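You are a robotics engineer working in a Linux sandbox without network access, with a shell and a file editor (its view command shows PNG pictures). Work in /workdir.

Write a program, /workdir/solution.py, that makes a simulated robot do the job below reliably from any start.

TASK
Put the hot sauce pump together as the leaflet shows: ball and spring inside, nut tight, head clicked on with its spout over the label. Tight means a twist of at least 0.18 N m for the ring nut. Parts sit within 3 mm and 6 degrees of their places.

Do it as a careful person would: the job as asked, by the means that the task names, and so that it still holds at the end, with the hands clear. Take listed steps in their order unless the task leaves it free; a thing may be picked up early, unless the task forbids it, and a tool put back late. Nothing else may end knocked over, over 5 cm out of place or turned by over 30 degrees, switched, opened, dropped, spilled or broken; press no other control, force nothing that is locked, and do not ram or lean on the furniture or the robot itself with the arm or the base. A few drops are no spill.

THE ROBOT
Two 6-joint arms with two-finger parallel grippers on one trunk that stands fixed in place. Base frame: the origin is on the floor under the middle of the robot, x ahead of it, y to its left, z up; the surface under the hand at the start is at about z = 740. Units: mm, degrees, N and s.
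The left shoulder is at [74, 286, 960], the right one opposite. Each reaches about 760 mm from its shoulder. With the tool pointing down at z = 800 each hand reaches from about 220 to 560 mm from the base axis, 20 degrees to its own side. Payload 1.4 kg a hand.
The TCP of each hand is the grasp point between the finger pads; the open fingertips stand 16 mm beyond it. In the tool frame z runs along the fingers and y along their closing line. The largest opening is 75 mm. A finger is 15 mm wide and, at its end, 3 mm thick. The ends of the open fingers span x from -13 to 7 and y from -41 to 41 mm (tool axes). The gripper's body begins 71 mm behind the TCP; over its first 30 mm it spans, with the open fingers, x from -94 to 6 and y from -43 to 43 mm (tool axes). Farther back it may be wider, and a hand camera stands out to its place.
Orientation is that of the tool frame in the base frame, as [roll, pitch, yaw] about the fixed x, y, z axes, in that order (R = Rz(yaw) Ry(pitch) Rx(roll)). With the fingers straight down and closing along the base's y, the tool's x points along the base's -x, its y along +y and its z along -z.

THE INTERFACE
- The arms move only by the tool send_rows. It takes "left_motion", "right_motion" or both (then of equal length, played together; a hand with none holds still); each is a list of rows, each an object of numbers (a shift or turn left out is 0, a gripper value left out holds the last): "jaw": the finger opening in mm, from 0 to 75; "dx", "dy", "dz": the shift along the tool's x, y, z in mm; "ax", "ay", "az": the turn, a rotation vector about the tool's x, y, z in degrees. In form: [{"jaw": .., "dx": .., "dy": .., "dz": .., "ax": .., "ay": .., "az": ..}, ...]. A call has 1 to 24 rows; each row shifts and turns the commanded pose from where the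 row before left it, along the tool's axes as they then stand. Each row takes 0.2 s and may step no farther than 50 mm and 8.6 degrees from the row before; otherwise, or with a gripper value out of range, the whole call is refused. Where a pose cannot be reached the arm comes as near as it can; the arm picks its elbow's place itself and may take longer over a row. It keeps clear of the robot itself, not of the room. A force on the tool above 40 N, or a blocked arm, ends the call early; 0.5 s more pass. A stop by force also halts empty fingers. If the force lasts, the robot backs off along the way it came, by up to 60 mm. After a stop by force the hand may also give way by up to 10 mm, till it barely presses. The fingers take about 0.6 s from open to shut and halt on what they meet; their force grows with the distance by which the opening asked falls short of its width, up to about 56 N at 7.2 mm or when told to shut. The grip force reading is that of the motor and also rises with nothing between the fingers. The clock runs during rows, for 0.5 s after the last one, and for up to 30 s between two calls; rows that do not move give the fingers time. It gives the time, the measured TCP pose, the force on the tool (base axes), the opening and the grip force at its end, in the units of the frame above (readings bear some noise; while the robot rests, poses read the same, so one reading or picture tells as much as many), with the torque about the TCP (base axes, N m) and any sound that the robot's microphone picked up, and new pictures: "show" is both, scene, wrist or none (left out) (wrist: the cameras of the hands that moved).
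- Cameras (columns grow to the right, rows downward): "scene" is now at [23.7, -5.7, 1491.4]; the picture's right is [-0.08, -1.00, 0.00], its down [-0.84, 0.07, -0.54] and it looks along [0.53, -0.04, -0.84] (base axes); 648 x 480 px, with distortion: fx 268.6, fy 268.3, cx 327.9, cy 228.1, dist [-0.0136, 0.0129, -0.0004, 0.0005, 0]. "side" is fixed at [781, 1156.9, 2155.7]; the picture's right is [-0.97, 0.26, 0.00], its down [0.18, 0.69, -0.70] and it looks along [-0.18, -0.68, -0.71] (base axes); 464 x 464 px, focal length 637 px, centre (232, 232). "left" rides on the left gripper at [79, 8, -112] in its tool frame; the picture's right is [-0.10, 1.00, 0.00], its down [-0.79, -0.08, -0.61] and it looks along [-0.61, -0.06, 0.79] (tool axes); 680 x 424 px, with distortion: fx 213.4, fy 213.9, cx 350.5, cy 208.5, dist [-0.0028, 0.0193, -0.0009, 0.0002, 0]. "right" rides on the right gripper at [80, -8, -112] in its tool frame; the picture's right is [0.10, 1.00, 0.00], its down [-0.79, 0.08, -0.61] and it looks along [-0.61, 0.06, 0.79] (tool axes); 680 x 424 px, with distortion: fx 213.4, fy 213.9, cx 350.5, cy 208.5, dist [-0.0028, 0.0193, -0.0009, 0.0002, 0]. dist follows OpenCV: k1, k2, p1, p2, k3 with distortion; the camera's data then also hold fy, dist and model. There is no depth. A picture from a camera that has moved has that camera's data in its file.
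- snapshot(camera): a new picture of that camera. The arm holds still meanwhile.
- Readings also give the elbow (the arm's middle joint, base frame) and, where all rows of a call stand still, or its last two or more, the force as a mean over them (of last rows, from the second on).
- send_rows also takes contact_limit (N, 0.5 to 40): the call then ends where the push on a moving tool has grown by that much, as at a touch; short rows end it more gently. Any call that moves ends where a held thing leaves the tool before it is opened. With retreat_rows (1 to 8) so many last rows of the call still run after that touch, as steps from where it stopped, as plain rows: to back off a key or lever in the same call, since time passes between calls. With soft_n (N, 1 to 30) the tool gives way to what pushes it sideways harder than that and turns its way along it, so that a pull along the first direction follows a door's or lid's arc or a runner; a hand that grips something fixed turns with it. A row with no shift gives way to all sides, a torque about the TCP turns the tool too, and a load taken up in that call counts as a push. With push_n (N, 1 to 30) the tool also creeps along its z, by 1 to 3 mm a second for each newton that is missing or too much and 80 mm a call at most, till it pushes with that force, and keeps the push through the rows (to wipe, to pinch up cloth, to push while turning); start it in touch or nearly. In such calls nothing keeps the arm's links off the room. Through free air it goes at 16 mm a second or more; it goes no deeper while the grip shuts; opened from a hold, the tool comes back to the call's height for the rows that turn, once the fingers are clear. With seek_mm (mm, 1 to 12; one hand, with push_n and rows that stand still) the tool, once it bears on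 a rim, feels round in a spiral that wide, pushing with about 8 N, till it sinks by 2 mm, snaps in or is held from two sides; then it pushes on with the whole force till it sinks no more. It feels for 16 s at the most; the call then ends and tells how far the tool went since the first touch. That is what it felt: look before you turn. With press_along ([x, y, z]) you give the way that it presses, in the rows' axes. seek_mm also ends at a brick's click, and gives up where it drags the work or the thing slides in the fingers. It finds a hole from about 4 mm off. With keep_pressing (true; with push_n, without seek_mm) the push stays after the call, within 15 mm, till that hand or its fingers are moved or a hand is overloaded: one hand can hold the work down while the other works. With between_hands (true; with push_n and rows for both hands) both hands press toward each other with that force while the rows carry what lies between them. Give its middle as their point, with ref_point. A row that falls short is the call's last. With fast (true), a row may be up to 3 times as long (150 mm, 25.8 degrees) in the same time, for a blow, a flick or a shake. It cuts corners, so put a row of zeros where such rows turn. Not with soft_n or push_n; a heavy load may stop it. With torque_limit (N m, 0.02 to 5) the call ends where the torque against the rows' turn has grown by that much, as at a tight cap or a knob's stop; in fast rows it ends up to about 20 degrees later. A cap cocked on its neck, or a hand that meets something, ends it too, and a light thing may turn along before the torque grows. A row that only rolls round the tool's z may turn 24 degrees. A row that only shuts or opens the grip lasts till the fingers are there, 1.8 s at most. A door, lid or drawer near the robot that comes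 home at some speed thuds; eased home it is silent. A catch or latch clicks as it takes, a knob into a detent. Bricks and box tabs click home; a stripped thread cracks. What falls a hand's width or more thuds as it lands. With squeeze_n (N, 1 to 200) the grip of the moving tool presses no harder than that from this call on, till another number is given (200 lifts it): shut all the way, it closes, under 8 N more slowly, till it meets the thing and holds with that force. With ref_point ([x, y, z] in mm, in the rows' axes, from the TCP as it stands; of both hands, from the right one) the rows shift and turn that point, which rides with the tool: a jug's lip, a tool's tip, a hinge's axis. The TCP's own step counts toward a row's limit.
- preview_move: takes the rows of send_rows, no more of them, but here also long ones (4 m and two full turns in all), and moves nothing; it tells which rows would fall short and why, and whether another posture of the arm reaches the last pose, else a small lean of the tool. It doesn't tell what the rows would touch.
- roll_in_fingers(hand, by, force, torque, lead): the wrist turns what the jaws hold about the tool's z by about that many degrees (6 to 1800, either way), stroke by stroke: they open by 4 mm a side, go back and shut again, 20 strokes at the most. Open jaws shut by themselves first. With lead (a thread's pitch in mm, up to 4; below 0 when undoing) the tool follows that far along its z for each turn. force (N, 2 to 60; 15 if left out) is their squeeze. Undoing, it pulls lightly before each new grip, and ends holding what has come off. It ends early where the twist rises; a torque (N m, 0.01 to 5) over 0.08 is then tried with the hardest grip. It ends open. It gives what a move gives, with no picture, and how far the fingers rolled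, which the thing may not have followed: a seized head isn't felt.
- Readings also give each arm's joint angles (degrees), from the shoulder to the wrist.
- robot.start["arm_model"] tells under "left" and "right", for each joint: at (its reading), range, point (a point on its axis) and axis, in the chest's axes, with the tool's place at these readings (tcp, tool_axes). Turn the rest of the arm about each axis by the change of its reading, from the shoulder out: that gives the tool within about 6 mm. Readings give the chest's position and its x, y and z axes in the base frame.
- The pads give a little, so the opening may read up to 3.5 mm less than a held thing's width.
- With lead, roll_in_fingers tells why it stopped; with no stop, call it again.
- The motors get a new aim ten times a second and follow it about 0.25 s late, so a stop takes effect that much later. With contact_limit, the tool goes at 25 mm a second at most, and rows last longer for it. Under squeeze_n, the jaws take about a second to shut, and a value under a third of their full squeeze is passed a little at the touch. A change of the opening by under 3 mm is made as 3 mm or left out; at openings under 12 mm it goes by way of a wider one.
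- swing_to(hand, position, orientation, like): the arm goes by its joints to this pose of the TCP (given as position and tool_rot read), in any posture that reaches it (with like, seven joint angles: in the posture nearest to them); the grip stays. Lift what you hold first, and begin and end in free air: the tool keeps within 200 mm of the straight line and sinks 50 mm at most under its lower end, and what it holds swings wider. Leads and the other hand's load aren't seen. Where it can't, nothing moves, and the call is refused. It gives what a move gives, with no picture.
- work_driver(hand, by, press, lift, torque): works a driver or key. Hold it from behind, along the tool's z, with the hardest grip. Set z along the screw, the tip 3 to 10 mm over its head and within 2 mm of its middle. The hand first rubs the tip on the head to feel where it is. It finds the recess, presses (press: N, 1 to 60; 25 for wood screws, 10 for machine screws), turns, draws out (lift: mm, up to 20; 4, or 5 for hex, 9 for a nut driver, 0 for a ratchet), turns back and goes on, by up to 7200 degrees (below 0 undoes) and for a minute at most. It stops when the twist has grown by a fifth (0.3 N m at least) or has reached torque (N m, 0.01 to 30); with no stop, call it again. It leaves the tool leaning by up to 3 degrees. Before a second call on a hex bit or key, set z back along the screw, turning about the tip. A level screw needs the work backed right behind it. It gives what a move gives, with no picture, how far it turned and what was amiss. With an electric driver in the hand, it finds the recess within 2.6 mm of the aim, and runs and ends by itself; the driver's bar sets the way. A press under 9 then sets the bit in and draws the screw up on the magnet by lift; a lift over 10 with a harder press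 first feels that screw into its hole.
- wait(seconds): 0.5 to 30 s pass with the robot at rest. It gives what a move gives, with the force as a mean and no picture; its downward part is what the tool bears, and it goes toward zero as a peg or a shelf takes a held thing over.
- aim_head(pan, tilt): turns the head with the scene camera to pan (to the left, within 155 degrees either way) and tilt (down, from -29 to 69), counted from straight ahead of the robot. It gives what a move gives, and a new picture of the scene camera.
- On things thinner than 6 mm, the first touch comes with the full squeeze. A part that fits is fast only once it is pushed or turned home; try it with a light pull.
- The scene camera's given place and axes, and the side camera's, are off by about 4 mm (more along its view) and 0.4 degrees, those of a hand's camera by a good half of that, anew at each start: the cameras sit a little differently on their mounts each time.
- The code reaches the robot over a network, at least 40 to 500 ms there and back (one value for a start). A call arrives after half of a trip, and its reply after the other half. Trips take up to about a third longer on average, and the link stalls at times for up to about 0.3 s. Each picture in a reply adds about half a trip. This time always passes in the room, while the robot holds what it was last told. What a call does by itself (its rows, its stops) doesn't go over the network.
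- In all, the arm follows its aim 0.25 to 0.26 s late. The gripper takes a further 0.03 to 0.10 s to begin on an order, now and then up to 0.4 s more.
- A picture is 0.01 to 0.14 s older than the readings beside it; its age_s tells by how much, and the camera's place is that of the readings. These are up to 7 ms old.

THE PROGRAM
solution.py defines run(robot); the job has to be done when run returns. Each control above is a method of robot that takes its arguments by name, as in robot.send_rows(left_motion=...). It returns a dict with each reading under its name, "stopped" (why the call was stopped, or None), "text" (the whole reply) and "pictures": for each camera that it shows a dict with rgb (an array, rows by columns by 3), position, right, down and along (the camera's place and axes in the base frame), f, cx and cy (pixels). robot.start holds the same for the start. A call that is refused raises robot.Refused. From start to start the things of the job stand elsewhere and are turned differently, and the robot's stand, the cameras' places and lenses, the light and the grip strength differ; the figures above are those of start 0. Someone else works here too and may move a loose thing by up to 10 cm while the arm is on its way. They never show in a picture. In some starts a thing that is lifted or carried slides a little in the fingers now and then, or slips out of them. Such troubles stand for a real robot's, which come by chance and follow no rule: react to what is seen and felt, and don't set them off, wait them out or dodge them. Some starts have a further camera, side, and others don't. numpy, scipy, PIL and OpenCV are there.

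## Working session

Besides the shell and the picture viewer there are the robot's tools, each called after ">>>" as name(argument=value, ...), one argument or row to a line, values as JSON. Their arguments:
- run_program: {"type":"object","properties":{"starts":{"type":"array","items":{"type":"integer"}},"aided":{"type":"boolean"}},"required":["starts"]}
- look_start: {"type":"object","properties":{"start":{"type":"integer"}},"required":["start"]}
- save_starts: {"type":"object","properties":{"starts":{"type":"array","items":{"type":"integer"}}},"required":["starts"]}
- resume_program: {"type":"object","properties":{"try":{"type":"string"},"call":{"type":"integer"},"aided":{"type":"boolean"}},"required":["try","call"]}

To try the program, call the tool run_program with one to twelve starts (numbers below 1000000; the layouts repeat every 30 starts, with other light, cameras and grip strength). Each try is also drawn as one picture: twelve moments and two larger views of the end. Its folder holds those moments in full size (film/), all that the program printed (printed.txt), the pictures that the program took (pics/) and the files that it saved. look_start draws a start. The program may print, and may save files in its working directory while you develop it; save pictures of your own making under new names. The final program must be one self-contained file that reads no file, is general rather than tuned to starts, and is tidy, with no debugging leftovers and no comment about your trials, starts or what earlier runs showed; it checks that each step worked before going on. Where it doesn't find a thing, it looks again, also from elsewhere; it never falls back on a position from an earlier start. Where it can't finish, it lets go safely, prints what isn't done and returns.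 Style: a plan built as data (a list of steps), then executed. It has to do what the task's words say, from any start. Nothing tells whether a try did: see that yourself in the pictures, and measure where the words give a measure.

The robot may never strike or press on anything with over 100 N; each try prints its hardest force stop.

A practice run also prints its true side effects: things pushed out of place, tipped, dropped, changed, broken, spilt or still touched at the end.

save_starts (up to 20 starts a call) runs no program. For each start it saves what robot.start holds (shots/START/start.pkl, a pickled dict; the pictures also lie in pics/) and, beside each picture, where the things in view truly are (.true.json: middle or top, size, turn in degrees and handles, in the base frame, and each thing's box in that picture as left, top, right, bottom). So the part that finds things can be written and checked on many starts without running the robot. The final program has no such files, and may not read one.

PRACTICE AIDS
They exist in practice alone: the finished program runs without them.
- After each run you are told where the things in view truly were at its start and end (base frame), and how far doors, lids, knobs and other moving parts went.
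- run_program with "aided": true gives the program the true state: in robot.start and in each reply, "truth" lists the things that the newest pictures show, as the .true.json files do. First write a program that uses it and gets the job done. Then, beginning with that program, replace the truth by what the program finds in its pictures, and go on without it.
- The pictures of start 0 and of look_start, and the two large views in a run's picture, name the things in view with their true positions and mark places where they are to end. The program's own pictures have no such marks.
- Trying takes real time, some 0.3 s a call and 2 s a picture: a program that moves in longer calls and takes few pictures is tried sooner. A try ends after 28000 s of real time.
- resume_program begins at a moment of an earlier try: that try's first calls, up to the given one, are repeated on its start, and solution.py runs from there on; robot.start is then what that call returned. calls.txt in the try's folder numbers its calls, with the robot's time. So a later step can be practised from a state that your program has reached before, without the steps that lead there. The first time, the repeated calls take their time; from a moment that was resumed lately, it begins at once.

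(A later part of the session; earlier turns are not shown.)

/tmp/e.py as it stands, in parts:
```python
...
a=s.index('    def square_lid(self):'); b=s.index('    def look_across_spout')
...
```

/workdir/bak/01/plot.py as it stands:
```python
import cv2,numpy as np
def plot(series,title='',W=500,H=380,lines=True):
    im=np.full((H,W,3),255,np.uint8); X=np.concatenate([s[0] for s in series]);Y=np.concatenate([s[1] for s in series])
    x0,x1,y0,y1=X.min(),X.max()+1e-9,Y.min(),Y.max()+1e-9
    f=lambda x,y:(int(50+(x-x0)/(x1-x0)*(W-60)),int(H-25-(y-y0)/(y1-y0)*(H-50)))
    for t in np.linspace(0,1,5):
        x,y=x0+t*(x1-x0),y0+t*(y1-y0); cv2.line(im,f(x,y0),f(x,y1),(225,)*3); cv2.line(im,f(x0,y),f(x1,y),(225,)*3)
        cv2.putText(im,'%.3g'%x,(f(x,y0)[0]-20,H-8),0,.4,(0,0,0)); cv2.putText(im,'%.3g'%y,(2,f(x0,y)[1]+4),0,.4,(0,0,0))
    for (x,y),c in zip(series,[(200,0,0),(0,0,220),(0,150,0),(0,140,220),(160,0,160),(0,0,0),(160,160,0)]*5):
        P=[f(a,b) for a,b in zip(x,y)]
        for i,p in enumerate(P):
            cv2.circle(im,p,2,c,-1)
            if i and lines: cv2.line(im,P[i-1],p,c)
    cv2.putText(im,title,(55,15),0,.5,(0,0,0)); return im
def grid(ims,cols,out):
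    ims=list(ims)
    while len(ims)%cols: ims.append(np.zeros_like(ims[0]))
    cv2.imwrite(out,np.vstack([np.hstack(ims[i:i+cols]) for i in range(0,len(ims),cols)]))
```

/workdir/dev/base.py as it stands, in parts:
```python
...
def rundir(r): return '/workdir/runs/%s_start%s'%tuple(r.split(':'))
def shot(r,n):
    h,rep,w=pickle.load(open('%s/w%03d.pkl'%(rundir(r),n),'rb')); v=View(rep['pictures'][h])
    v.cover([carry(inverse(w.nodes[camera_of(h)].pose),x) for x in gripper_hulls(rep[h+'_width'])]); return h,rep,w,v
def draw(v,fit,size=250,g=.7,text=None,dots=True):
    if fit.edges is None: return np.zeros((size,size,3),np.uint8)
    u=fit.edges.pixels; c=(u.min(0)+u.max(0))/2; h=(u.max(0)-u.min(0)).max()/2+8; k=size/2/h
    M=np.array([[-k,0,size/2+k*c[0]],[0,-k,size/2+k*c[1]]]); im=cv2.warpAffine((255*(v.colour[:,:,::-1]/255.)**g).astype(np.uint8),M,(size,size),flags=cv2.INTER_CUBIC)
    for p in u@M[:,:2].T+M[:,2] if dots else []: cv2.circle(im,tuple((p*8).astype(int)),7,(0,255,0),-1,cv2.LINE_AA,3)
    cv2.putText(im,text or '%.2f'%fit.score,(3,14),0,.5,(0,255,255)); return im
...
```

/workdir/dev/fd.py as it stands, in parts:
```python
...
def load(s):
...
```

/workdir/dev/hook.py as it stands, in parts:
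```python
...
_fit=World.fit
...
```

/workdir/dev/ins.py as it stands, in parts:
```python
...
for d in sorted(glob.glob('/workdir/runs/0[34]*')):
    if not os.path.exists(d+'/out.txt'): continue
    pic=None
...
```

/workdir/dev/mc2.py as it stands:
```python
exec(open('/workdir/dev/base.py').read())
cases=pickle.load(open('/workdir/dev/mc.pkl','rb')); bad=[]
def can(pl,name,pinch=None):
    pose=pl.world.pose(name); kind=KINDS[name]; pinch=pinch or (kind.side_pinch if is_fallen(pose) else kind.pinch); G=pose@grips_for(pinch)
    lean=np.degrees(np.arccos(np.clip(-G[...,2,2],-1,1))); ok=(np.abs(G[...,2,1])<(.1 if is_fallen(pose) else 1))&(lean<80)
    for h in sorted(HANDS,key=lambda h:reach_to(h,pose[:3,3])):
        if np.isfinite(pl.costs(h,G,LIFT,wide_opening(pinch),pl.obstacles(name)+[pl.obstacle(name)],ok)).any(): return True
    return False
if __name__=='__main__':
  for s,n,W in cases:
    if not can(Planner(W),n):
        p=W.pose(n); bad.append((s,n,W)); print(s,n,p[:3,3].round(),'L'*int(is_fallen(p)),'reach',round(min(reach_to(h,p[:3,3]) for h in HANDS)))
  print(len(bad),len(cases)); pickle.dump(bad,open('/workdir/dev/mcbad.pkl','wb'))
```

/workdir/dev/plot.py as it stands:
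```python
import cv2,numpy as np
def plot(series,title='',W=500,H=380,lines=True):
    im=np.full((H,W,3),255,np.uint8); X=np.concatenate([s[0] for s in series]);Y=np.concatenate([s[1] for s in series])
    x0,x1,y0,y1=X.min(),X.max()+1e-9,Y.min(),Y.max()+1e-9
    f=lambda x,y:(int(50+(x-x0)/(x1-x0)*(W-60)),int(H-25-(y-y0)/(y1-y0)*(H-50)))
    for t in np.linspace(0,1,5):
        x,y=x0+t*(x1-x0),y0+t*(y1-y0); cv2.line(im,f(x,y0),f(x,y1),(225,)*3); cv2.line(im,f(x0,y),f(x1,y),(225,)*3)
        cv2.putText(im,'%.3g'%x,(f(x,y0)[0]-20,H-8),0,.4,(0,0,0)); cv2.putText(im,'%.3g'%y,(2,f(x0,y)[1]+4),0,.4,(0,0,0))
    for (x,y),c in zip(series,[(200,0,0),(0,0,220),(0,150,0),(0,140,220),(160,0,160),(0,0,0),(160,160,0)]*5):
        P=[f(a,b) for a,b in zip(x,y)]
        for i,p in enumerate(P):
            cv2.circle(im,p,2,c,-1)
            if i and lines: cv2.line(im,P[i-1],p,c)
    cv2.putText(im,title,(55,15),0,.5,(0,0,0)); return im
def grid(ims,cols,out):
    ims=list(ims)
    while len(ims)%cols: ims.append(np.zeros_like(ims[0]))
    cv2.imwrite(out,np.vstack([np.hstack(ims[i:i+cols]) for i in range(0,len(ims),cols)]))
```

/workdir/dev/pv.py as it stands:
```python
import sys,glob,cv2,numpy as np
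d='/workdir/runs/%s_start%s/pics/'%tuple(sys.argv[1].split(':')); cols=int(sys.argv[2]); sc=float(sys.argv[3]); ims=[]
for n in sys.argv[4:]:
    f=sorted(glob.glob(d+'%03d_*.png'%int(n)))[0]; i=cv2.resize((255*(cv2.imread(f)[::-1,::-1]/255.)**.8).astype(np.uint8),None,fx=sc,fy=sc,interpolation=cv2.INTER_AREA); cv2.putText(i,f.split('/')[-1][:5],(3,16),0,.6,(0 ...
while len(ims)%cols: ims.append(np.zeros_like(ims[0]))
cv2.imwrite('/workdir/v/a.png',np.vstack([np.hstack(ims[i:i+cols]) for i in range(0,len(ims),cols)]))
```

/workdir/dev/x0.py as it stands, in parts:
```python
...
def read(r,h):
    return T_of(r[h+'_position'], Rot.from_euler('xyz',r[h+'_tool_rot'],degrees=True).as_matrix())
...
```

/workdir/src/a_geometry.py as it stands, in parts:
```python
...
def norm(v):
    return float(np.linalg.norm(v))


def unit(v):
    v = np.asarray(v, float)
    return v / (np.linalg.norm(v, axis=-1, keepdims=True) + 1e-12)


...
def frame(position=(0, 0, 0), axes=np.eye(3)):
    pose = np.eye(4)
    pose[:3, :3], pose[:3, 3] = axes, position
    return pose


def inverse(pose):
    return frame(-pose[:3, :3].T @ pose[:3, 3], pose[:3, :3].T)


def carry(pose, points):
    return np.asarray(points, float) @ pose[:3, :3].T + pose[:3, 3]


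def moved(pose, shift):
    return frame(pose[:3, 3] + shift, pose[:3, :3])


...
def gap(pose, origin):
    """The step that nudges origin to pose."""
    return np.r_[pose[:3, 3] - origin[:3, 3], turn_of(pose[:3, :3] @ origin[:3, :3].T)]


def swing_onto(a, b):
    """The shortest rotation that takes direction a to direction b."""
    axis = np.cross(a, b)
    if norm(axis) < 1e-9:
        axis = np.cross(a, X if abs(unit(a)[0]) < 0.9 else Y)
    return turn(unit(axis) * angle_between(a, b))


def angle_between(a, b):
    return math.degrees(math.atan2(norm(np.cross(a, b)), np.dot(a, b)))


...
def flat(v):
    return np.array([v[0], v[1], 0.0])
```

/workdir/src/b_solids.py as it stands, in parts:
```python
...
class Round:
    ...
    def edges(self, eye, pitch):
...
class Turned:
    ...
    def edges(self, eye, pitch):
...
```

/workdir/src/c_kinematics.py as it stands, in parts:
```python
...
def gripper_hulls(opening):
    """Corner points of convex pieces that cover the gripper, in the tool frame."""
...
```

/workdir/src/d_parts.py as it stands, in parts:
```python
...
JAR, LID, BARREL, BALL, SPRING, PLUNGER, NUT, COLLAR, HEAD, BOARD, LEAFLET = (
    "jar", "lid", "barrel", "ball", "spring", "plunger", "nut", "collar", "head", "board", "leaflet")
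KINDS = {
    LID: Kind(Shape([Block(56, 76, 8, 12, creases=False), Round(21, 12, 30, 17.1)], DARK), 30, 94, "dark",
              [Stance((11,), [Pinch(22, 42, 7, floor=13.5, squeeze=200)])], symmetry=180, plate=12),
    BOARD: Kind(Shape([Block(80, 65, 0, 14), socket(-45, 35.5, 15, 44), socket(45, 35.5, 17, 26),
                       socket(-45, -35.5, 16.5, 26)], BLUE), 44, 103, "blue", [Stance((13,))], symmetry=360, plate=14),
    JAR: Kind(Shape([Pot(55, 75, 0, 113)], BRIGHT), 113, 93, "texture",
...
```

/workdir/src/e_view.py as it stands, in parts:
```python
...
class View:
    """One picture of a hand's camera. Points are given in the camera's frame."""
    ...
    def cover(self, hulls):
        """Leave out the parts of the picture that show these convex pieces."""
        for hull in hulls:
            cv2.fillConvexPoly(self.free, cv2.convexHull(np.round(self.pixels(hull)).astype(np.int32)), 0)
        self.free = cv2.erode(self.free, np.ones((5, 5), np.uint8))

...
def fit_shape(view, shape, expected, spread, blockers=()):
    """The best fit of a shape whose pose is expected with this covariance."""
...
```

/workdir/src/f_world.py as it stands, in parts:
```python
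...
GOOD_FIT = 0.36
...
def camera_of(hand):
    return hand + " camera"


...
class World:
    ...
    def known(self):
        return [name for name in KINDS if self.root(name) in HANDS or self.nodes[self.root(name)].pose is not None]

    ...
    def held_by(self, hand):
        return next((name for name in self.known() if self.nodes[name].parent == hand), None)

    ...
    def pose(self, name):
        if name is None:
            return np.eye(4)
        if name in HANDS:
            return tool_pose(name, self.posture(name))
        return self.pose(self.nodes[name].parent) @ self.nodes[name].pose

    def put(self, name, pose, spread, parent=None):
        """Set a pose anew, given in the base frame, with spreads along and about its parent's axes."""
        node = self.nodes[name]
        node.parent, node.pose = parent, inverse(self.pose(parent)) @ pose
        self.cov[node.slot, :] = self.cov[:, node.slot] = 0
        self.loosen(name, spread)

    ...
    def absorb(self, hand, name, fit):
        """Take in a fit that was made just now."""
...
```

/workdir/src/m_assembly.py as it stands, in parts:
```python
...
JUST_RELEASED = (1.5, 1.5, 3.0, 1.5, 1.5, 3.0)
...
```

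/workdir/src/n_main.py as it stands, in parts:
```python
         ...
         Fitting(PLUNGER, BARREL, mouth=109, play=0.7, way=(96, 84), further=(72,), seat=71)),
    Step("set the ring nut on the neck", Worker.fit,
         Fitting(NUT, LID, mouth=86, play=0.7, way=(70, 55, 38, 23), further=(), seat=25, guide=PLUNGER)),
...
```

View /workdir/runs/061_start3020/film.png

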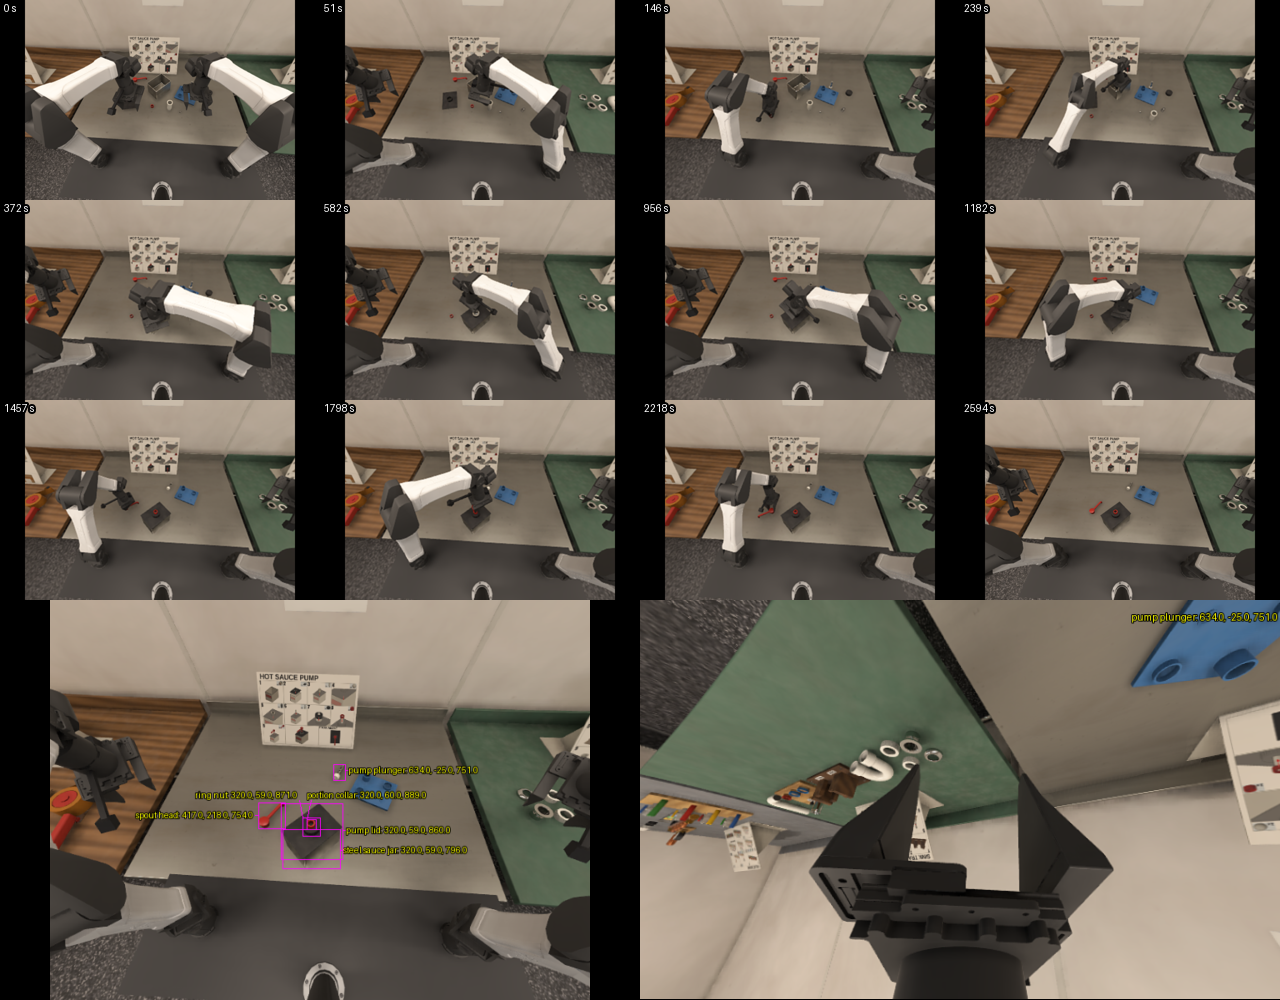

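```bash
cd /workdir; cat runs/061_start3020/printed.txt | head -20; grep -v "send_rows$" runs/061_start3020/calls.txt | head -150 | cut -c1-100 | awk '{printf "%s:%s:%s  ", $1,$2,substr($0,index($0,$4))} END{print ""}' | cut -c1-3000; ls runs/061_start3020/pics | grep png | sed 's/.png//' | head -260 | paste -sd' ' | sed 's/_left/L/g; s/_right/R/g'
```

```text
click the head on: the head does not click on
click the head on: the head does not click on
click the head on: the head does not click on
click the head on: the head does not click on
click the head on: the head does not click on
click the head on: the head does not click on
click the head on: the head does not click on
click the head on: the head does not click on
click the head on: the head does not click on
click the head on: the head does not click on
Not done: click the head on; turn the spout over the label; take the hands away.
1:0.9:swing_to  4:7.7:swing_to  5:8.7:swing_to  8:15.7:swing_to  16:37.7:swing_to  29:108.3:swing_to  31:114.1:swing_to  39:139.0:swing_to  48:163.3:swing_to  50:169.0:swing_to  58:192.5:swing_to  68:220.8:swing_to  70:226.5:swing_to  89:280.2:swing_to  98:309.9:swing_to  101:316.4:swing_to  116:365.1:swing_to  121:378.7:swing_to  129:402.9:swing_to  146:465.4:swing_to  154:492.6:swing_to  163:523.8:swing_to  168:537.4:swing_to  176:564.1:swing_to  188:606.9:swing_to  194:625.6:swing_to  205:666.6:swing_to  208:672.4:swing_to  224:727.6:swing_to  236:770.1:swing_to  251:832.1:swing_to  254:838.4:swing_to  264:891.8:swing_to  270:911.2:swing_to  273:917.6:swing_to  288:968.7:swing_to  290:974.8:swing_to  301:1009.8:swing_to  309:1035.4:swing_to  317:1059.9:swing_to  325:1085.0:swing_to  333:1109.8:swing_to  341:1133.4:swing_to  350:1161.5:swing_to  358:1185.5:swing_to  366:1209.0:swing_to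  369:1232.8:roll_in_fingers  371:1235.1:swing_to  374:1258.7:roll_in_fingers  376:1261.0:swing_to  381:1280.3:swing_to  385:1293.5:swing_to  387:1298.2:swing_to  395:1324.7:swing_to  408:1369.1:swing_to  423:1419.9:swing_to  432:1443.1:swing_to  440:1466.0:swing_to  456:1507.6:swing_to  460:1517.0:swing_to  463:1526.2:swing_to  473:1548.4:swing_to  481:1570.9:swing_to  496:1607.6:swing_to  500:1616.8:swing_to  503:1626.0:swing_to  513:1648.9:swing_to  521:1674.6:swing_to  536:1711.3:swing_to  540:1720.8:swing_to  543:1730.0:swing_to  553:1752.2:swing_to  561:1777.6:swing_to  578:1822.7:swing_to  582:1832.0:swing_to  585:1841.2:swing_to  595:1864.2:swing_to  604:1890.9:swing_to  621:1936.0:swing_to  625:1945.2:swing_to  628:1954.5:swing_to  638:1978.8:swing_to  646:2001.3:swing_to  664:2053.5:swing_to  666:2056.6:swing_to  670:2067.4:swing_to  674:2081.1:swing_to  684:2106.5:swing_to  695:2143.9:swing_to  712:2188.2:swing_to  716:2198.1:swing_to  720:2211.0:swing_to  731:2235.7:swing_to  740:2264.3:swing_to  757:2311.4:swing_to  759:2314.3:swing_to  763:2324.5:swing_to  767:2337.5:swing_to  777:2362.5:swing_to  787:2396.0:swing_to  805:2445.7:swing_to  809:2455.0:swing_to  812:2464.2:swing_to  822:2487.6:swing_to  830:2509.9:swing_to  845:2549.5:swing_to  847:2552.1:swing_to  851:2561.4:swing_to  854:2570.8:swing_to  863:2593.4:swing_to  
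000L 000R 000_scene 011L 012L 014L 015L 017L 018L 023R 024R 025R 027R 028R 030R 031R 033R 034R 036R 044L 045L 047L 051L 055L 056L 058L 061L 069R 070R 071R 075R 079R 080R 081R 083R 086R 094L 095L 096L 112L 116L 118L 119L 120L 124L 127L 131L 132L 133L 134L 136L 137L 140L 142L 144L 145L 149R 154R 155R 156R 160R 163R 164R 165R 167R 168R 169R 170R 171R 172R 174R 175R 178R 183R 184R 185R 188R 192R 193R 194R 195R 198R 202R 207R 208R 209R 213R 216R 217R 218R 219R 221R 222R 223R 226R 229R 236R 237R 238R 239R 240R 243R 248R 251R 252R 253R 254R 256R 257R 258R 259R 260R 263R 269R 270R 271R 272R 273R 274R 275R 278R 282R 283R 284R 285R 286R 287R 288R 289R 290R 291R 293R 295R 298R 301R 302R 303R 304R 305R 307R 308R 309R 312R 313R 315R 319R 322R 323R 324R 325R 326R 327R 328R 329R 333R 340L 341L 343L 344L 353L 361L 370L 378L 386L 395L 396L 404L 413L 421L 425L 426L 431L 432L 433L 436R 442L 443L 444L 448L 451L 452L 453L 454L 455L 456L 457L 460L 464L 466L 467L 469L 470L 471L 472L 473L 474L 477L 480L 481L 482L 485L 489L 490L 491L 495L 498L 499L 500L 501L 502L 515L 518L 521L 522L 523L 527L 532L 533L 534L 537L 540L 541L 542L 543L 556L 559L 563L 564L 565L 568L 573L 574L 575L 578L 581L 582L 583L 584L 598L 601L 604L 605L 606L 609L 614L 615L 616L 619L 622L 623L 624L 625L 626L 628L 641L 644L 647L 648L 649L 652L
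```

```bash
cd /workdir && python dev/pv.py 061:3020 4 0.6 236 239 243 248 251 253 256 258 260 263 269 271 273 275 278 282 284 287 290 293
```

```text
(no output)
```

View /workdir/v/a.png

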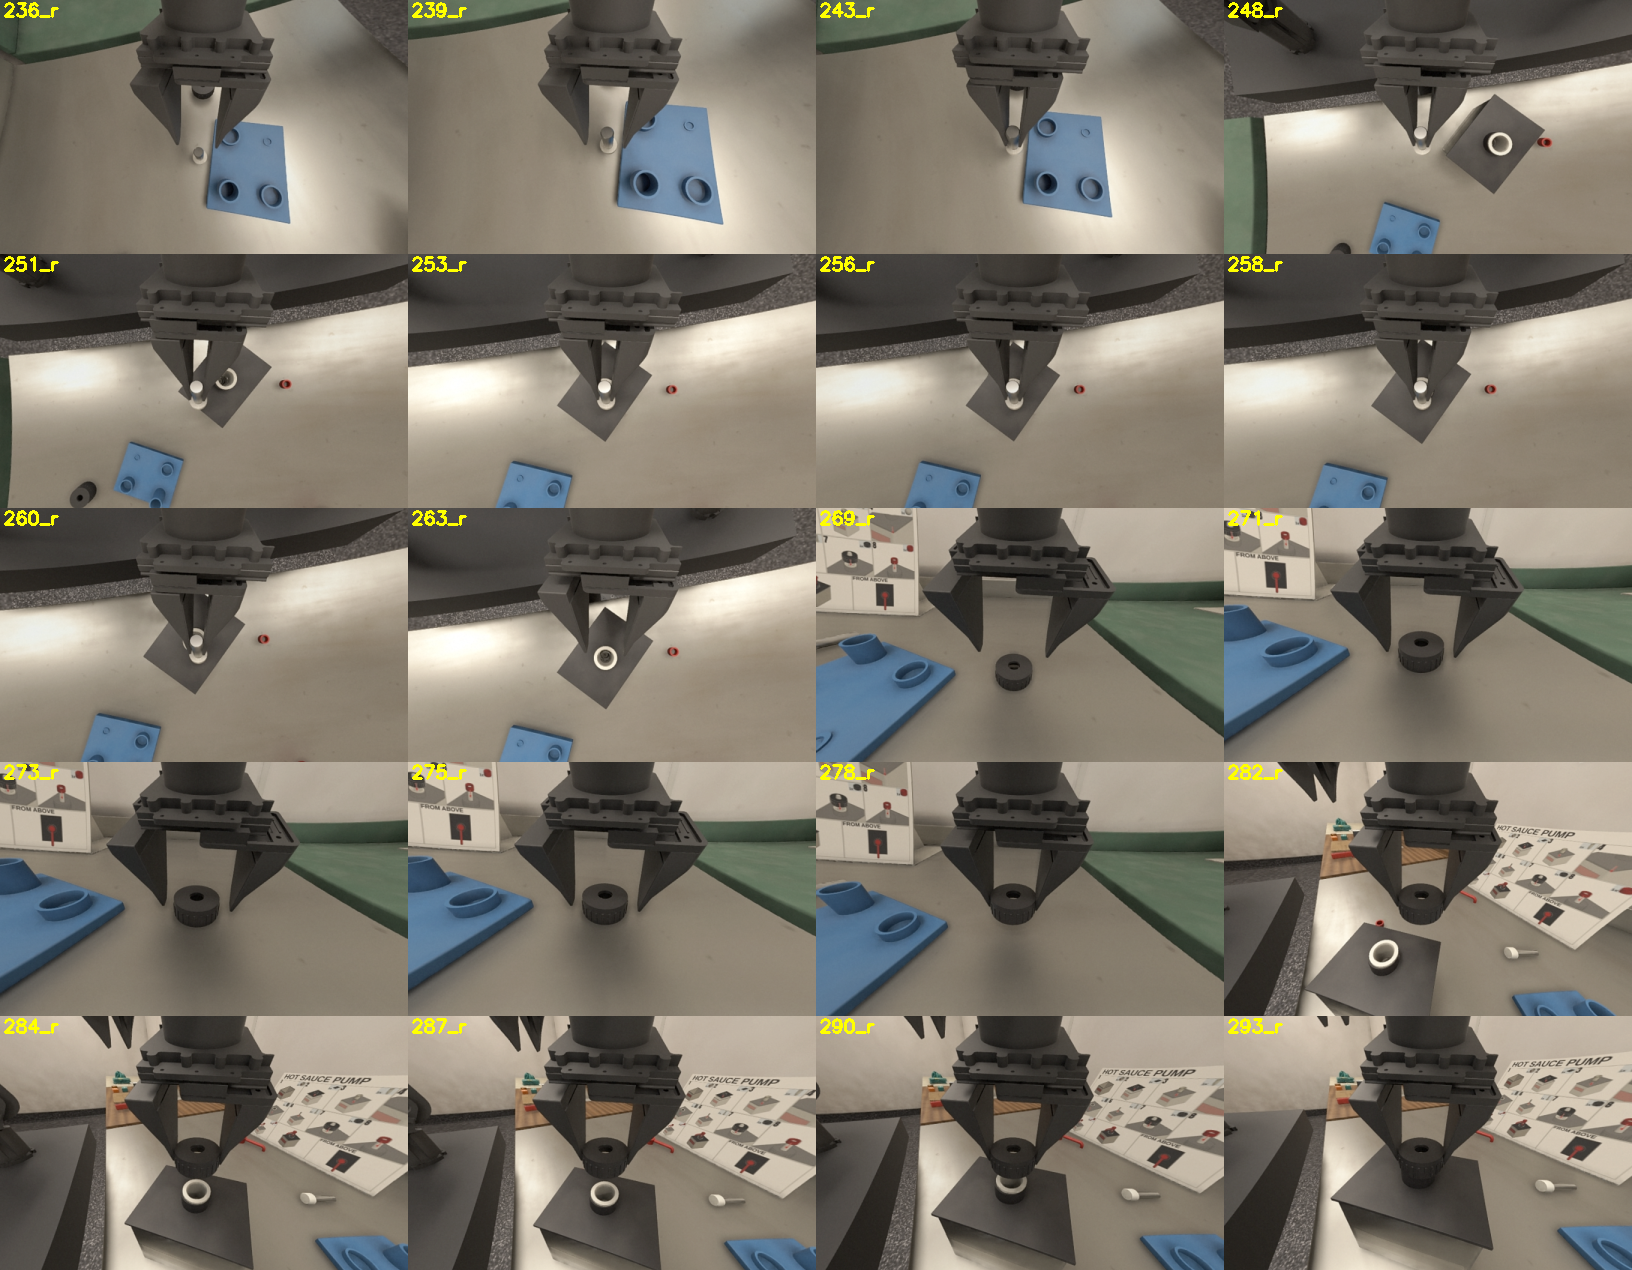

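```bash
cd /workdir && python - <<'P'
import cv2,numpy as np,glob,json
ims=[]
for n in (240,243,248,251,252,253,254,256,257,258,259,260,263):
    f=glob.glob('runs/061_start3020/pics/%03d_*.png'%n)[0]; i=cv2.imread(f)[::-1,::-1]
    i=cv2.resize(i[150:310,260:420],None,fx=2.5,fy=2.5,interpolation=cv2.INTER_CUBIC); cv2.putText(i,str(n),(3,16),0,.6,(0,255,255),2); ims.append(i)
    j=json.load(open(f[:-3]+'json')); print(n,np.round(j['position'],1),np.round(j['along'],2))
while len(ims)%4: ims.append(0*ims[0])
cv2.imwrite('v/a.png',np.vstack([np.hstack(ims[i:i+4]) for i in range(0,len(ims),4)]))
P
sed -n 232,266p runs/061_start3020/calls.txt | paste -sd'|'; ls runs/061_start3020 | head
```

```text
240 [ 631.1 -153.3  944.9] [-0.03 -0.32 -0.95]
243 [ 632.8 -154.2  978.5] [-0.03 -0.32 -0.95]
248 [ 282.9  -62.4 1114.5] [-0.02 -0.01 -1.  ]
251 [ 327.1   17.4 1118.4] [-0.02 -0.01 -1.  ]
252 [ 318.9   59.2 1126.4] [-0.05  0.05 -1.  ]
253 [ 318.5   58.5 1108.5] [-0.05  0.05 -1.  ]
254 [ 318.3   57.3 1110.1] [-0.05  0.06 -1.  ]
256 [ 318.4   57.4 1110.2] [-0.05  0.06 -1.  ]
257 [ 318.9   57.6 1111.2] [-0.04  0.06 -1.  ]
258 [ 318.5   58.  1096.6] [-0.05  0.05 -1.  ]
259 [ 318.2   57.5 1091.7] [-0.03  0.06 -1.  ]
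260 [ 315.9   57.2 1091.4] [-0.    0.07 -1.  ]
263 [ 295.4   63.8 1106.8] [-0.05  0.05 -1.  ]
232 758.9 s send_rows|233 760.1 s send_rows|234 764.0 s send_rows|235 769.1 s send_rows|236 770.1 s swing_to|237 772.9 s send_rows|238 777.2 s send_rows|239 782.1 s send_rows|240 786.5 s send_rows|241 790.9 s send_rows|242 795.1 s send_rows|243 799.4 s send_rows|244 804.2 s send_rows|245 808.8 s send_rows|246 813.7 s send_rows|247 818.1 s send_rows|248 824.0 s send_rows|249 828.7 s send_rows|250 831.1 s send_rows|251 832.1 s swing_to|252 834.8 s send_rows|253 837.4 s send_rows|254 838.4 s swing_to|255 841.1 s send_rows|256 845.0 s send_rows|257 849.9 s send_rows|258 854.2 s send_rows|259 858.9 s send_rows|260 863.3 s send_rows|261 868.4 s send_rows|262 873.0 s send_rows|263 890.8 s send_rows|264 891.8 s swing_to|265 892.7 s send_rows|266 897.2 s send_rows
calls.txt
film
film.png
pics
printed.txt
solution.py
```

View /workdir/v/a.png

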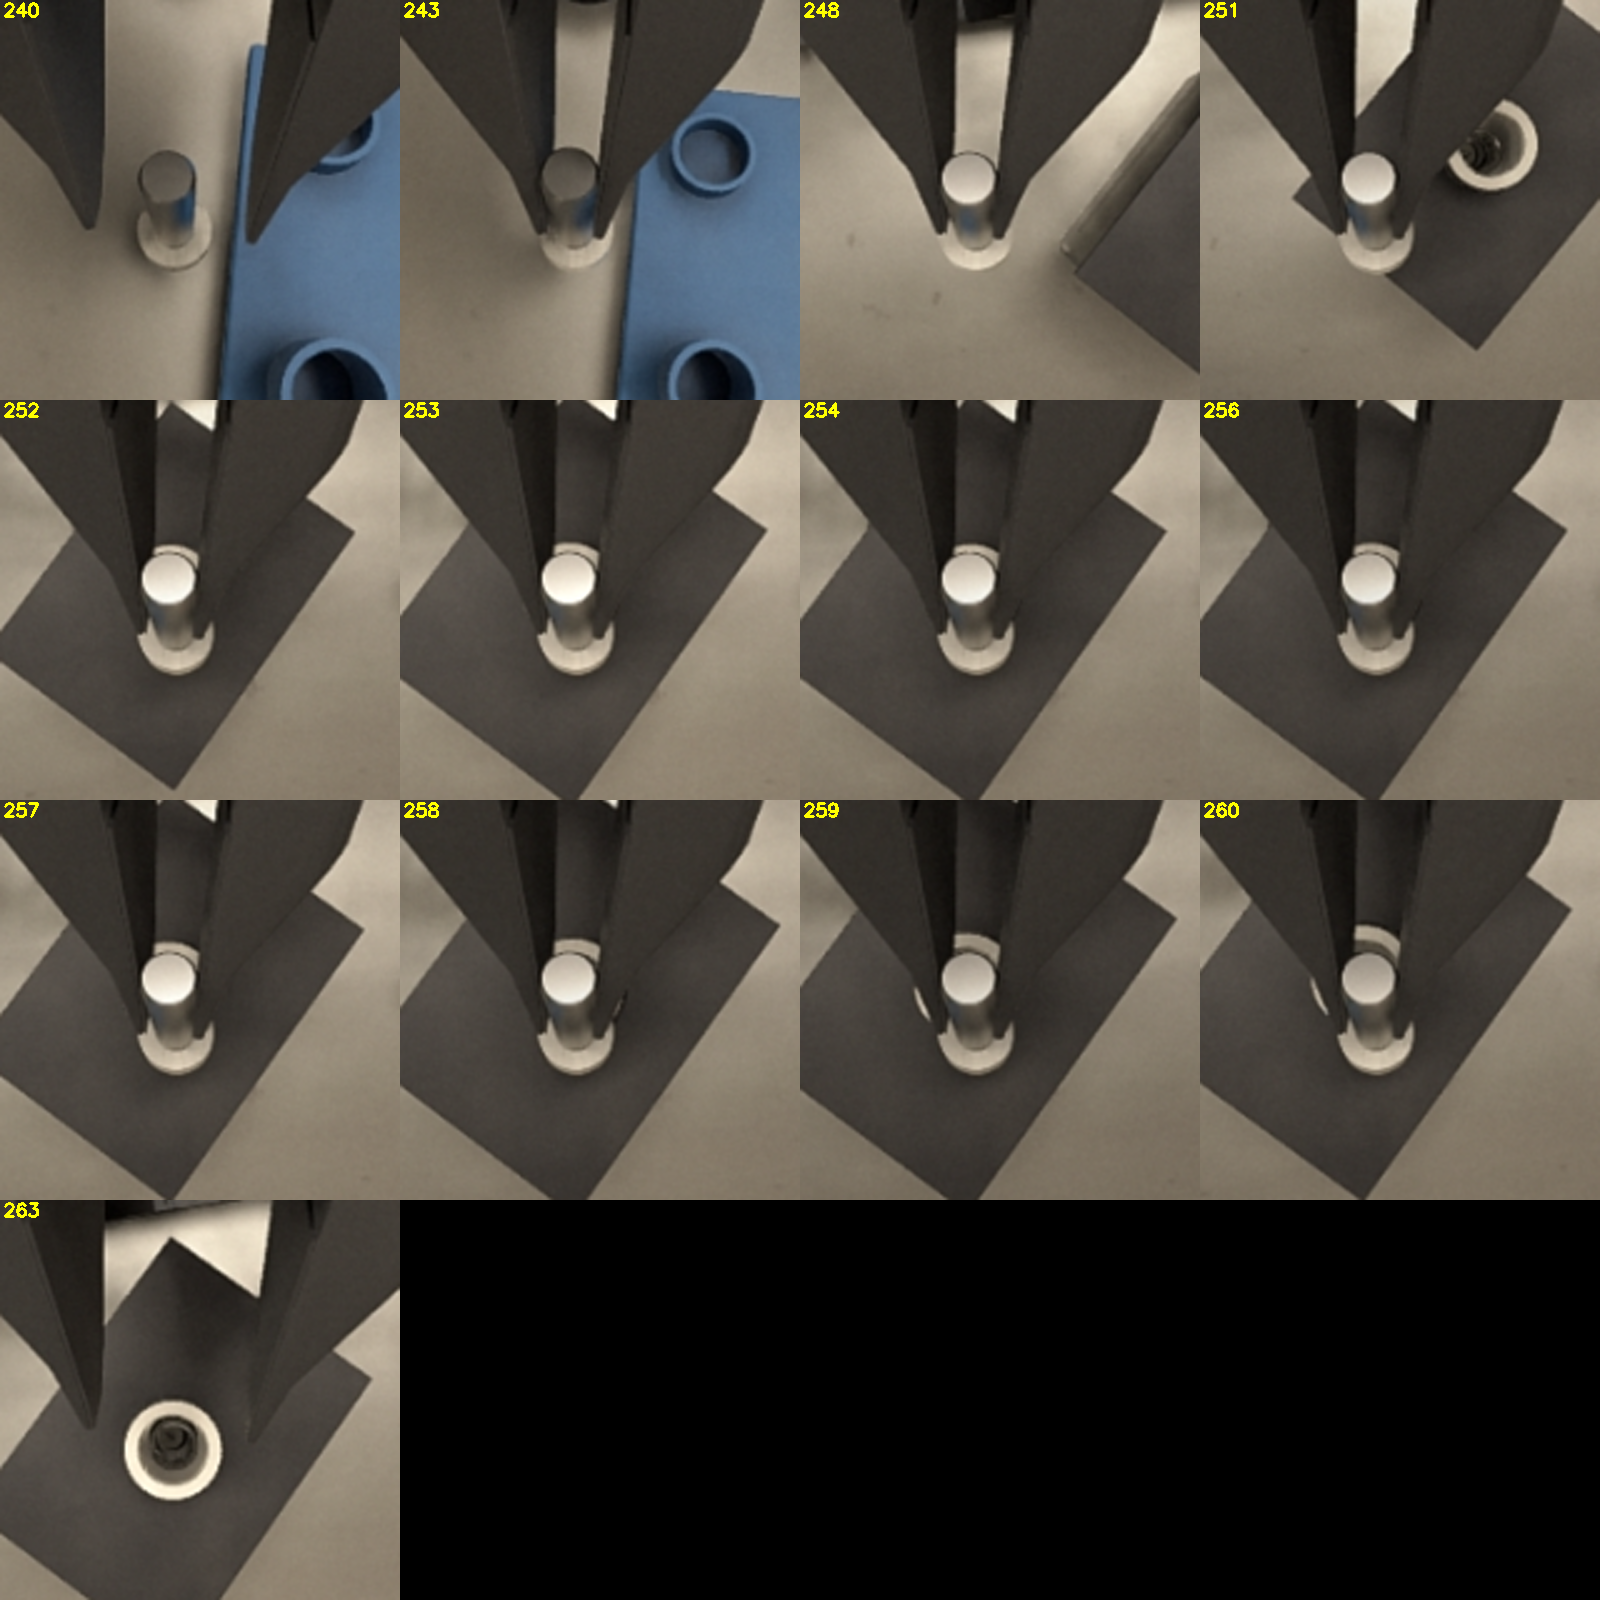

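```bash
cd /workdir && cat dev/mc3.py; echo ----; cat dev/mc.py; cat runs/061_start3020/pics/243_right.json; nproc
```

```text
__name__='x'; exec(open('/workdir/dev/mc2.py').read())
from dataclasses import replace
bad=[b for b in pickle.load(open('/workdir/dev/mcbad.pkl','rb')) if KINDS[JAR].shape.solids[0].half_x and (Block(55,75,0,113).distance(carry(inverse(b[2].pose(JAR)),b[2].pose(b[1])[None,:3,3]+5*Z))>0).all()]
bad.append((82,HEAD,shot('031:82',229)[2]))
TILTS=np.r_[-135.0:-60:15, -60:0:10, 0:40:10, 38:76:2.5, 90:136:15]
def costs(self, hand, tools, rise, opening, obstacles, allowed=True):
    variants = [tools, frames(tools[..., :3, 3] + 15 * Z, tools[..., :3, :3])]
    variants += [tools @ frame(-back * Z) for back in (HOVER / 2, HOVER)]
    postures = posture_for(hand, np.stack(variants, -3)); room = room_in_joints(postures).min(-1); cost = np.full(room.shape, np.inf)
    able = (room > 0.5) & allowed
    if able.any():
        spheres = hand_spheres(opening); spheres[spheres[:, 2] > 5, 3] -= 4
        above = self.clearance(hand, postures[able][:, 0], spheres, [])
        clear = self.clearance(hand, postures[able], spheres, obstacles, floor=-math.inf)
        cost[able]=np.where((clear.min(-1)>-3)&(above>-1),1,np.inf)
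    return cost
Planner.costs=costs
for s,n,W in bad:
    k=KINDS[n]; p=W.pose(n); pin=k.side_pinch if is_fallen(p) else k.pinch
    hi=pin if is_fallen(p) else replace(pin,height=pin.height+.4*(k.height-pin.height),depth=min(pin.depth,5))
    print(s,n,p[:3,3].round(),'L'*int(is_fallen(p)),round(min(reach_to(h,p[:3,3]) for h in HANDS)),can(Planner(W),n),can(Planner(W),n,hi))
----
# mc.py : share of displaced things that no grip can take
src=open('/workdir/dev/pl.py').read(); exec(src[:src.index('for s in map')])
rng=np.random.default_rng(0); cases=[]
order=[s.fitting.part for s in PLAN if s.fitting]
for s in range(30):
    w=Dry(FakeRobot(pickle.load(open('/workdir/shots/%d/start.pkl'%s,'rb')))); W=w.world
    for n,t in layout(s).items(): W.put(n,tp(t,n),ON_TABLE)
    for n in order:
        if n not in W.known(): continue
        p0=W.pose(n); k=0
        while k<12:
            p=moved(p0,rng.uniform(50,100)*toward(rng.uniform(0,360)))
            if p0[2,3]>750 and not is_fallen(p0): p=moved(p,-14*Z)
            k+=.2
            sp=thing_spheres(n,p)
            if room_around(sp,w.planner.obstacles(n))<8 or (sp[:,0]-sp[:,3]).min()<195: continue
            k+=.8; W2=copy.deepcopy(W); W2.put(n,p,ON_TABLE); cases.append((s,n,W2))
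        W.forget(n)
        if n==LID: W.put(JAR,frame((305,0,740)),ON_TABLE)
pickle.dump(cases,open('/workdir/dev/mc.pkl','wb')); print(len(cases))
{"position": [632.8, -154.2, 978.5], "right": [0.9588, -0.2761, 0.0676], "down": [-0.2832, -0.9065, 0.3134], "along": [-0.0252, -0.3197, -0.9472], "f": 213.4, "cx": 350.5, "cy": 208.5, "fy": 213.9, "dist": [-0.0028, 0.0193, -0.0009, 0.0002, 0], "model": "radial", "age_s": 0.142}2
```

```bash
cd /workdir && cat > dev/up.py <<'P'
exec(open('/workdir/dev/base.py').read())
import json
def upic(r,n):
    f=glob.glob(rundir(r)+'/pics/%03d_*.png'%n)[0]; j=json.load(open(f[:-3]+'json')); j['rgb']=cv2.imread(f)[:,:,::-1].copy(); return j
def campose(j): return frame(j['position'],Rotation.from_matrix(np.c_[j['right'],j['down'],j['along']]).as_matrix())
P
cat > /tmp/a.py <<'P'
exec(open('/workdir/dev/up.py').read())
h,rep,w,v=shot('058:4006',5); seat=w.nodes[camera_of('right')].pose
def view(n,width=12.5):
    j=upic('061:3020',n); v=View(j); v.cover([carry(inverse(seat),x) for x in gripper_hulls(width)]); return j,v
j,v=view(240,50)
T=inverse(campose(j))@frame((629,-195,740)); ims=[]
f=fit_shape(v,KINDS[PLUNGER].shape,T,np.diag(np.square([5,5,4,2,2,2.]))); print(f.score,gap(f.pose,T)); T=f.pose; ims.append(draw(v,f,300))
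for n in (243,248,251,252):
    j,v=view(n)
    for tag,sd in (('tight',[.9,.9,3,2,2,2]),('slack',[2.2,2.2,4,6.3,2.5,4])):
        f=fit_shape(v,KINDS[PLUNGER].shape,T,np.diag(np.square(sd))); print(n,tag,'%.2f'%f.score,len(f.edges.points),'%.2f'%f.edges.share,'%.1f'%f.surprise,gap(f.pose,T)); ims.append(draw(v,f,300))
    top=carry(T,75*Z); P=frame(top)@frame(axes=swing_onto(T[:3,2],-unit(top)))@frame(-top)@T
    f=fit_shape(v,KINDS[PLUNGER].shape,P,np.diag(np.square([.9,.9,3,2,2,2]))); print(n,'endon','%.2f'%f.score,len(f.edges.points),'%.2f'%f.edges.share,gap(f.pose,T)); ims.append(draw(v,f,300))
ims=ims[1:]
cv2.imwrite('v/a.png',np.vstack([np.hstack(ims[i:i+3]) for i in range(0,len(ims),3)]))
P
python /tmp/a.py
```

```text
0.7644366173113781 [ 2.91 -2.47 -4.98 -0.81  1.95  0.58]
243 tight 0.67 43 0.35 1.0 [-0.14 -0.1  -2.4   1.02 -0.19 -0.02]
243 slack 0.67 43 0.35 0.7 [-0.15 -0.02 -2.71  0.96 -0.18 -0.13]
243 endon 0.69 11 0.23 [  2.84  19.73   0.91 -17.11   3.52   0.4 ]
248 tight 0.74 50 0.40 1.4 [-0.42 -0.28 -3.69  0.67 -0.29 -0.07]
248 slack 0.74 50 0.40 1.2 [-0.45 -0.07 -4.56  0.53 -0.34 -0.27]
248 endon 0.34 34 0.36 [  3.59  18.77   2.71 -17.58   3.86   0.46]
251 tight 0.76 51 0.41 1.6 [-0.61 -0.49 -3.75  0.36 -0.89 -0.26]
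251 slack 0.76 51 0.41 1.1 [-0.61 -0.45 -4.    0.35 -0.79 -0.63]
251 endon 0.41 36 0.33 [  3.38  18.14   3.59 -17.84   2.84   0.3 ]
252 tight 0.83 48 0.38 2.6 [-0.3   0.37 -7.68  0.66  0.27  0.11]
252 slack 0.82 49 0.39 2.2 [-0.3   0.6  -8.9   0.54  0.07  0.07]
252 endon 0.91 66 0.67 [  2.17  18.64   1.9  -12.77   1.78   0.16]
```

View /workdir/v/a.png

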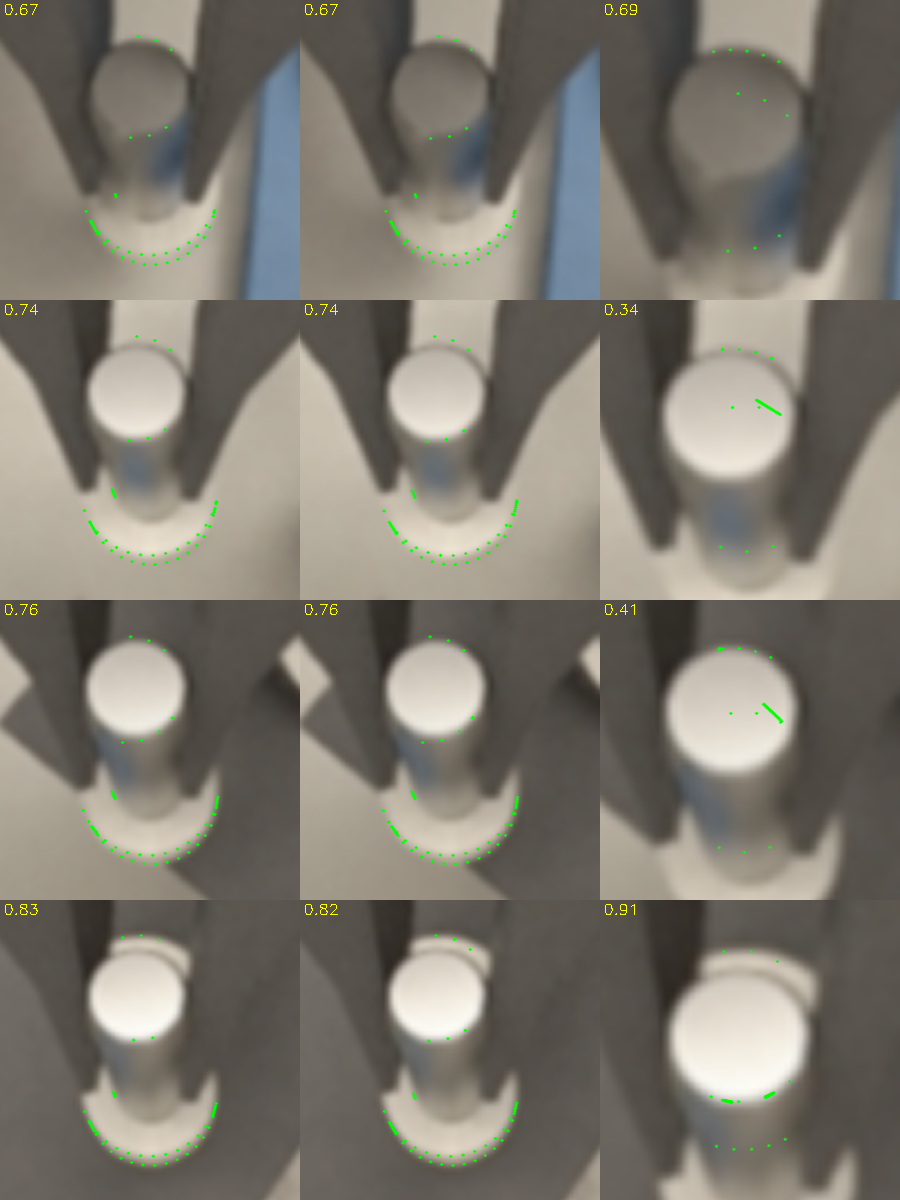

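```bash
cd /workdir && cat > /tmp/a.py <<'P'
exec(open('/workdir/dev/base.py').read())
from multiprocessing import Pool
def job(d):
    try: L=open(d+'/out.txt').read().splitlines()
    except Exception: return []
    out=[]; step=''
    for i,l in enumerate(L):
        if l.startswith('====='): step=l
        if l.startswith('    pic') and any(k in step for k in ('ball','spring','plunger','ring nut on')):
            n=int(l.split()[1])
            try: h,rep,w=pickle.load(open('%s/w%03d.pkl'%(d,n),'rb'))
            except Exception: continue
            if BARREL not in w.known() or w.nodes[BARREL].parent!=LID or w.held_by(h) in (PLUNGER,SPRING): continue
            inside=w.nodes[PLUNGER].parent==BARREL
            if w.held_by(h) and norm(flat(w.pose(w.held_by(h))[:3,3]-w.pose(LID)[:3,3]))<30: continue
            if not inside and w.nodes[PLUNGER].parent: continue
            eye=carry(inverse(w.pose(BARREL)),w.pose(camera_of(h))[:3,3])-130*Z
            if norm(eye)>330: continue
            v=View(rep['pictures'][h]); v.cover([carry(inverse(w.nodes[camera_of(h)].pose),x) for x in gripper_hulls(rep[h+'_width'])])
            f=_fit(w,v,h,LID)
            if f.score<GOOD_FIT: continue
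            w.absorb(h,LID,f)
            w.put(PLUNGER,moved(w.pose(BARREL),71*Z),JUST_RELEASED,BARREL)
            f=_fit(w,v,h,PLUNGER)
            if f.edges is None or f.edges.share<.2: continue
            out.append((inside,round(angle_between(eye,Z)),round(norm(eye)),round(f.score,2),len(np.unique(np.round(f.edges.pixels/2),axis=0)),bool(w.held_by(h)),d[5:],n))
    return out
with Pool(2) as p: R=sum(p.map(job,sorted(glob.glob('runs/04[3-9]_start*')+glob.glob('runs/05[18]_start*'))),[])
pickle.dump(R,open('/tmp/R.pkl','wb'))
for ins in (True,False):
    for lo,hi in ((0,8),(8,15),(15,22),(22,30),(30,45),(45,90)):
        s=sorted(r[3] for r in R if r[0]==ins and lo<=r[1]<hi)
        if s: print(ins,lo,hi,len(s),np.percentile(s,[0,10,50,90,100]))
P
time python /tmp/a.py; grep -h "confirm plunger" runs/04[3-9]_*/out.txt runs/05[18]_*/out.txt | awk '{printf "%s %.2f, ",$5,$6}'
```

```text
True 0 8 1 [0.63 0.63 0.63 0.63 0.63]
True 8 15 3 [0.   0.11 0.53 0.55 0.56]
True 15 22 5 [0.44 0.46 0.52 0.59 0.62]
True 22 30 13 [0.43 0.5  0.55 0.61 0.65]
True 30 45 73 [0.35 0.48 0.56 0.66 0.72]
True 45 90 45 [0.36 0.43 0.56 0.63 0.69]
False 0 8 84 [0.28 0.35 0.4  0.73 0.83]
False 8 15 2 [0.64 0.66 0.73 0.79 0.81]
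False 15 22 5 [0.   0.06 0.22 0.28 0.3 ]
False 22 30 22 [0.   0.1  0.15 0.19 0.24]
False 30 45 52 [0.   0.1  0.14 0.2  0.64]
False 45 90 62 [0.   0.09 0.15 0.28 0.6 ]
True 0.62, True 0.56, True 0.65, True 0.66, True 0.48, True 0.56, True 0.69, True 0.52, True 0.64, True 0.66, True 0.57, True 0.51, True 0.66, True 0.45, True 0.57, True 0.57, True 0.60, True 0.42, True 0.62, True 0.58, True 0.70, True 0.52, True 0.41, True 0.55, True 0.72, True 0.58, True 0.70, True 0.53, True 0.68, True 0.53, True 0.57, True 0.60, True 0.62, True 0.54, True 0.53, True 0.64, True 0.59, True 0.69, True 0.48, True 0.50, True 0.58, True 0.47, True 0.55, 
real	1m13.912s
user	1m58.625s
sys	0m4.326s
```

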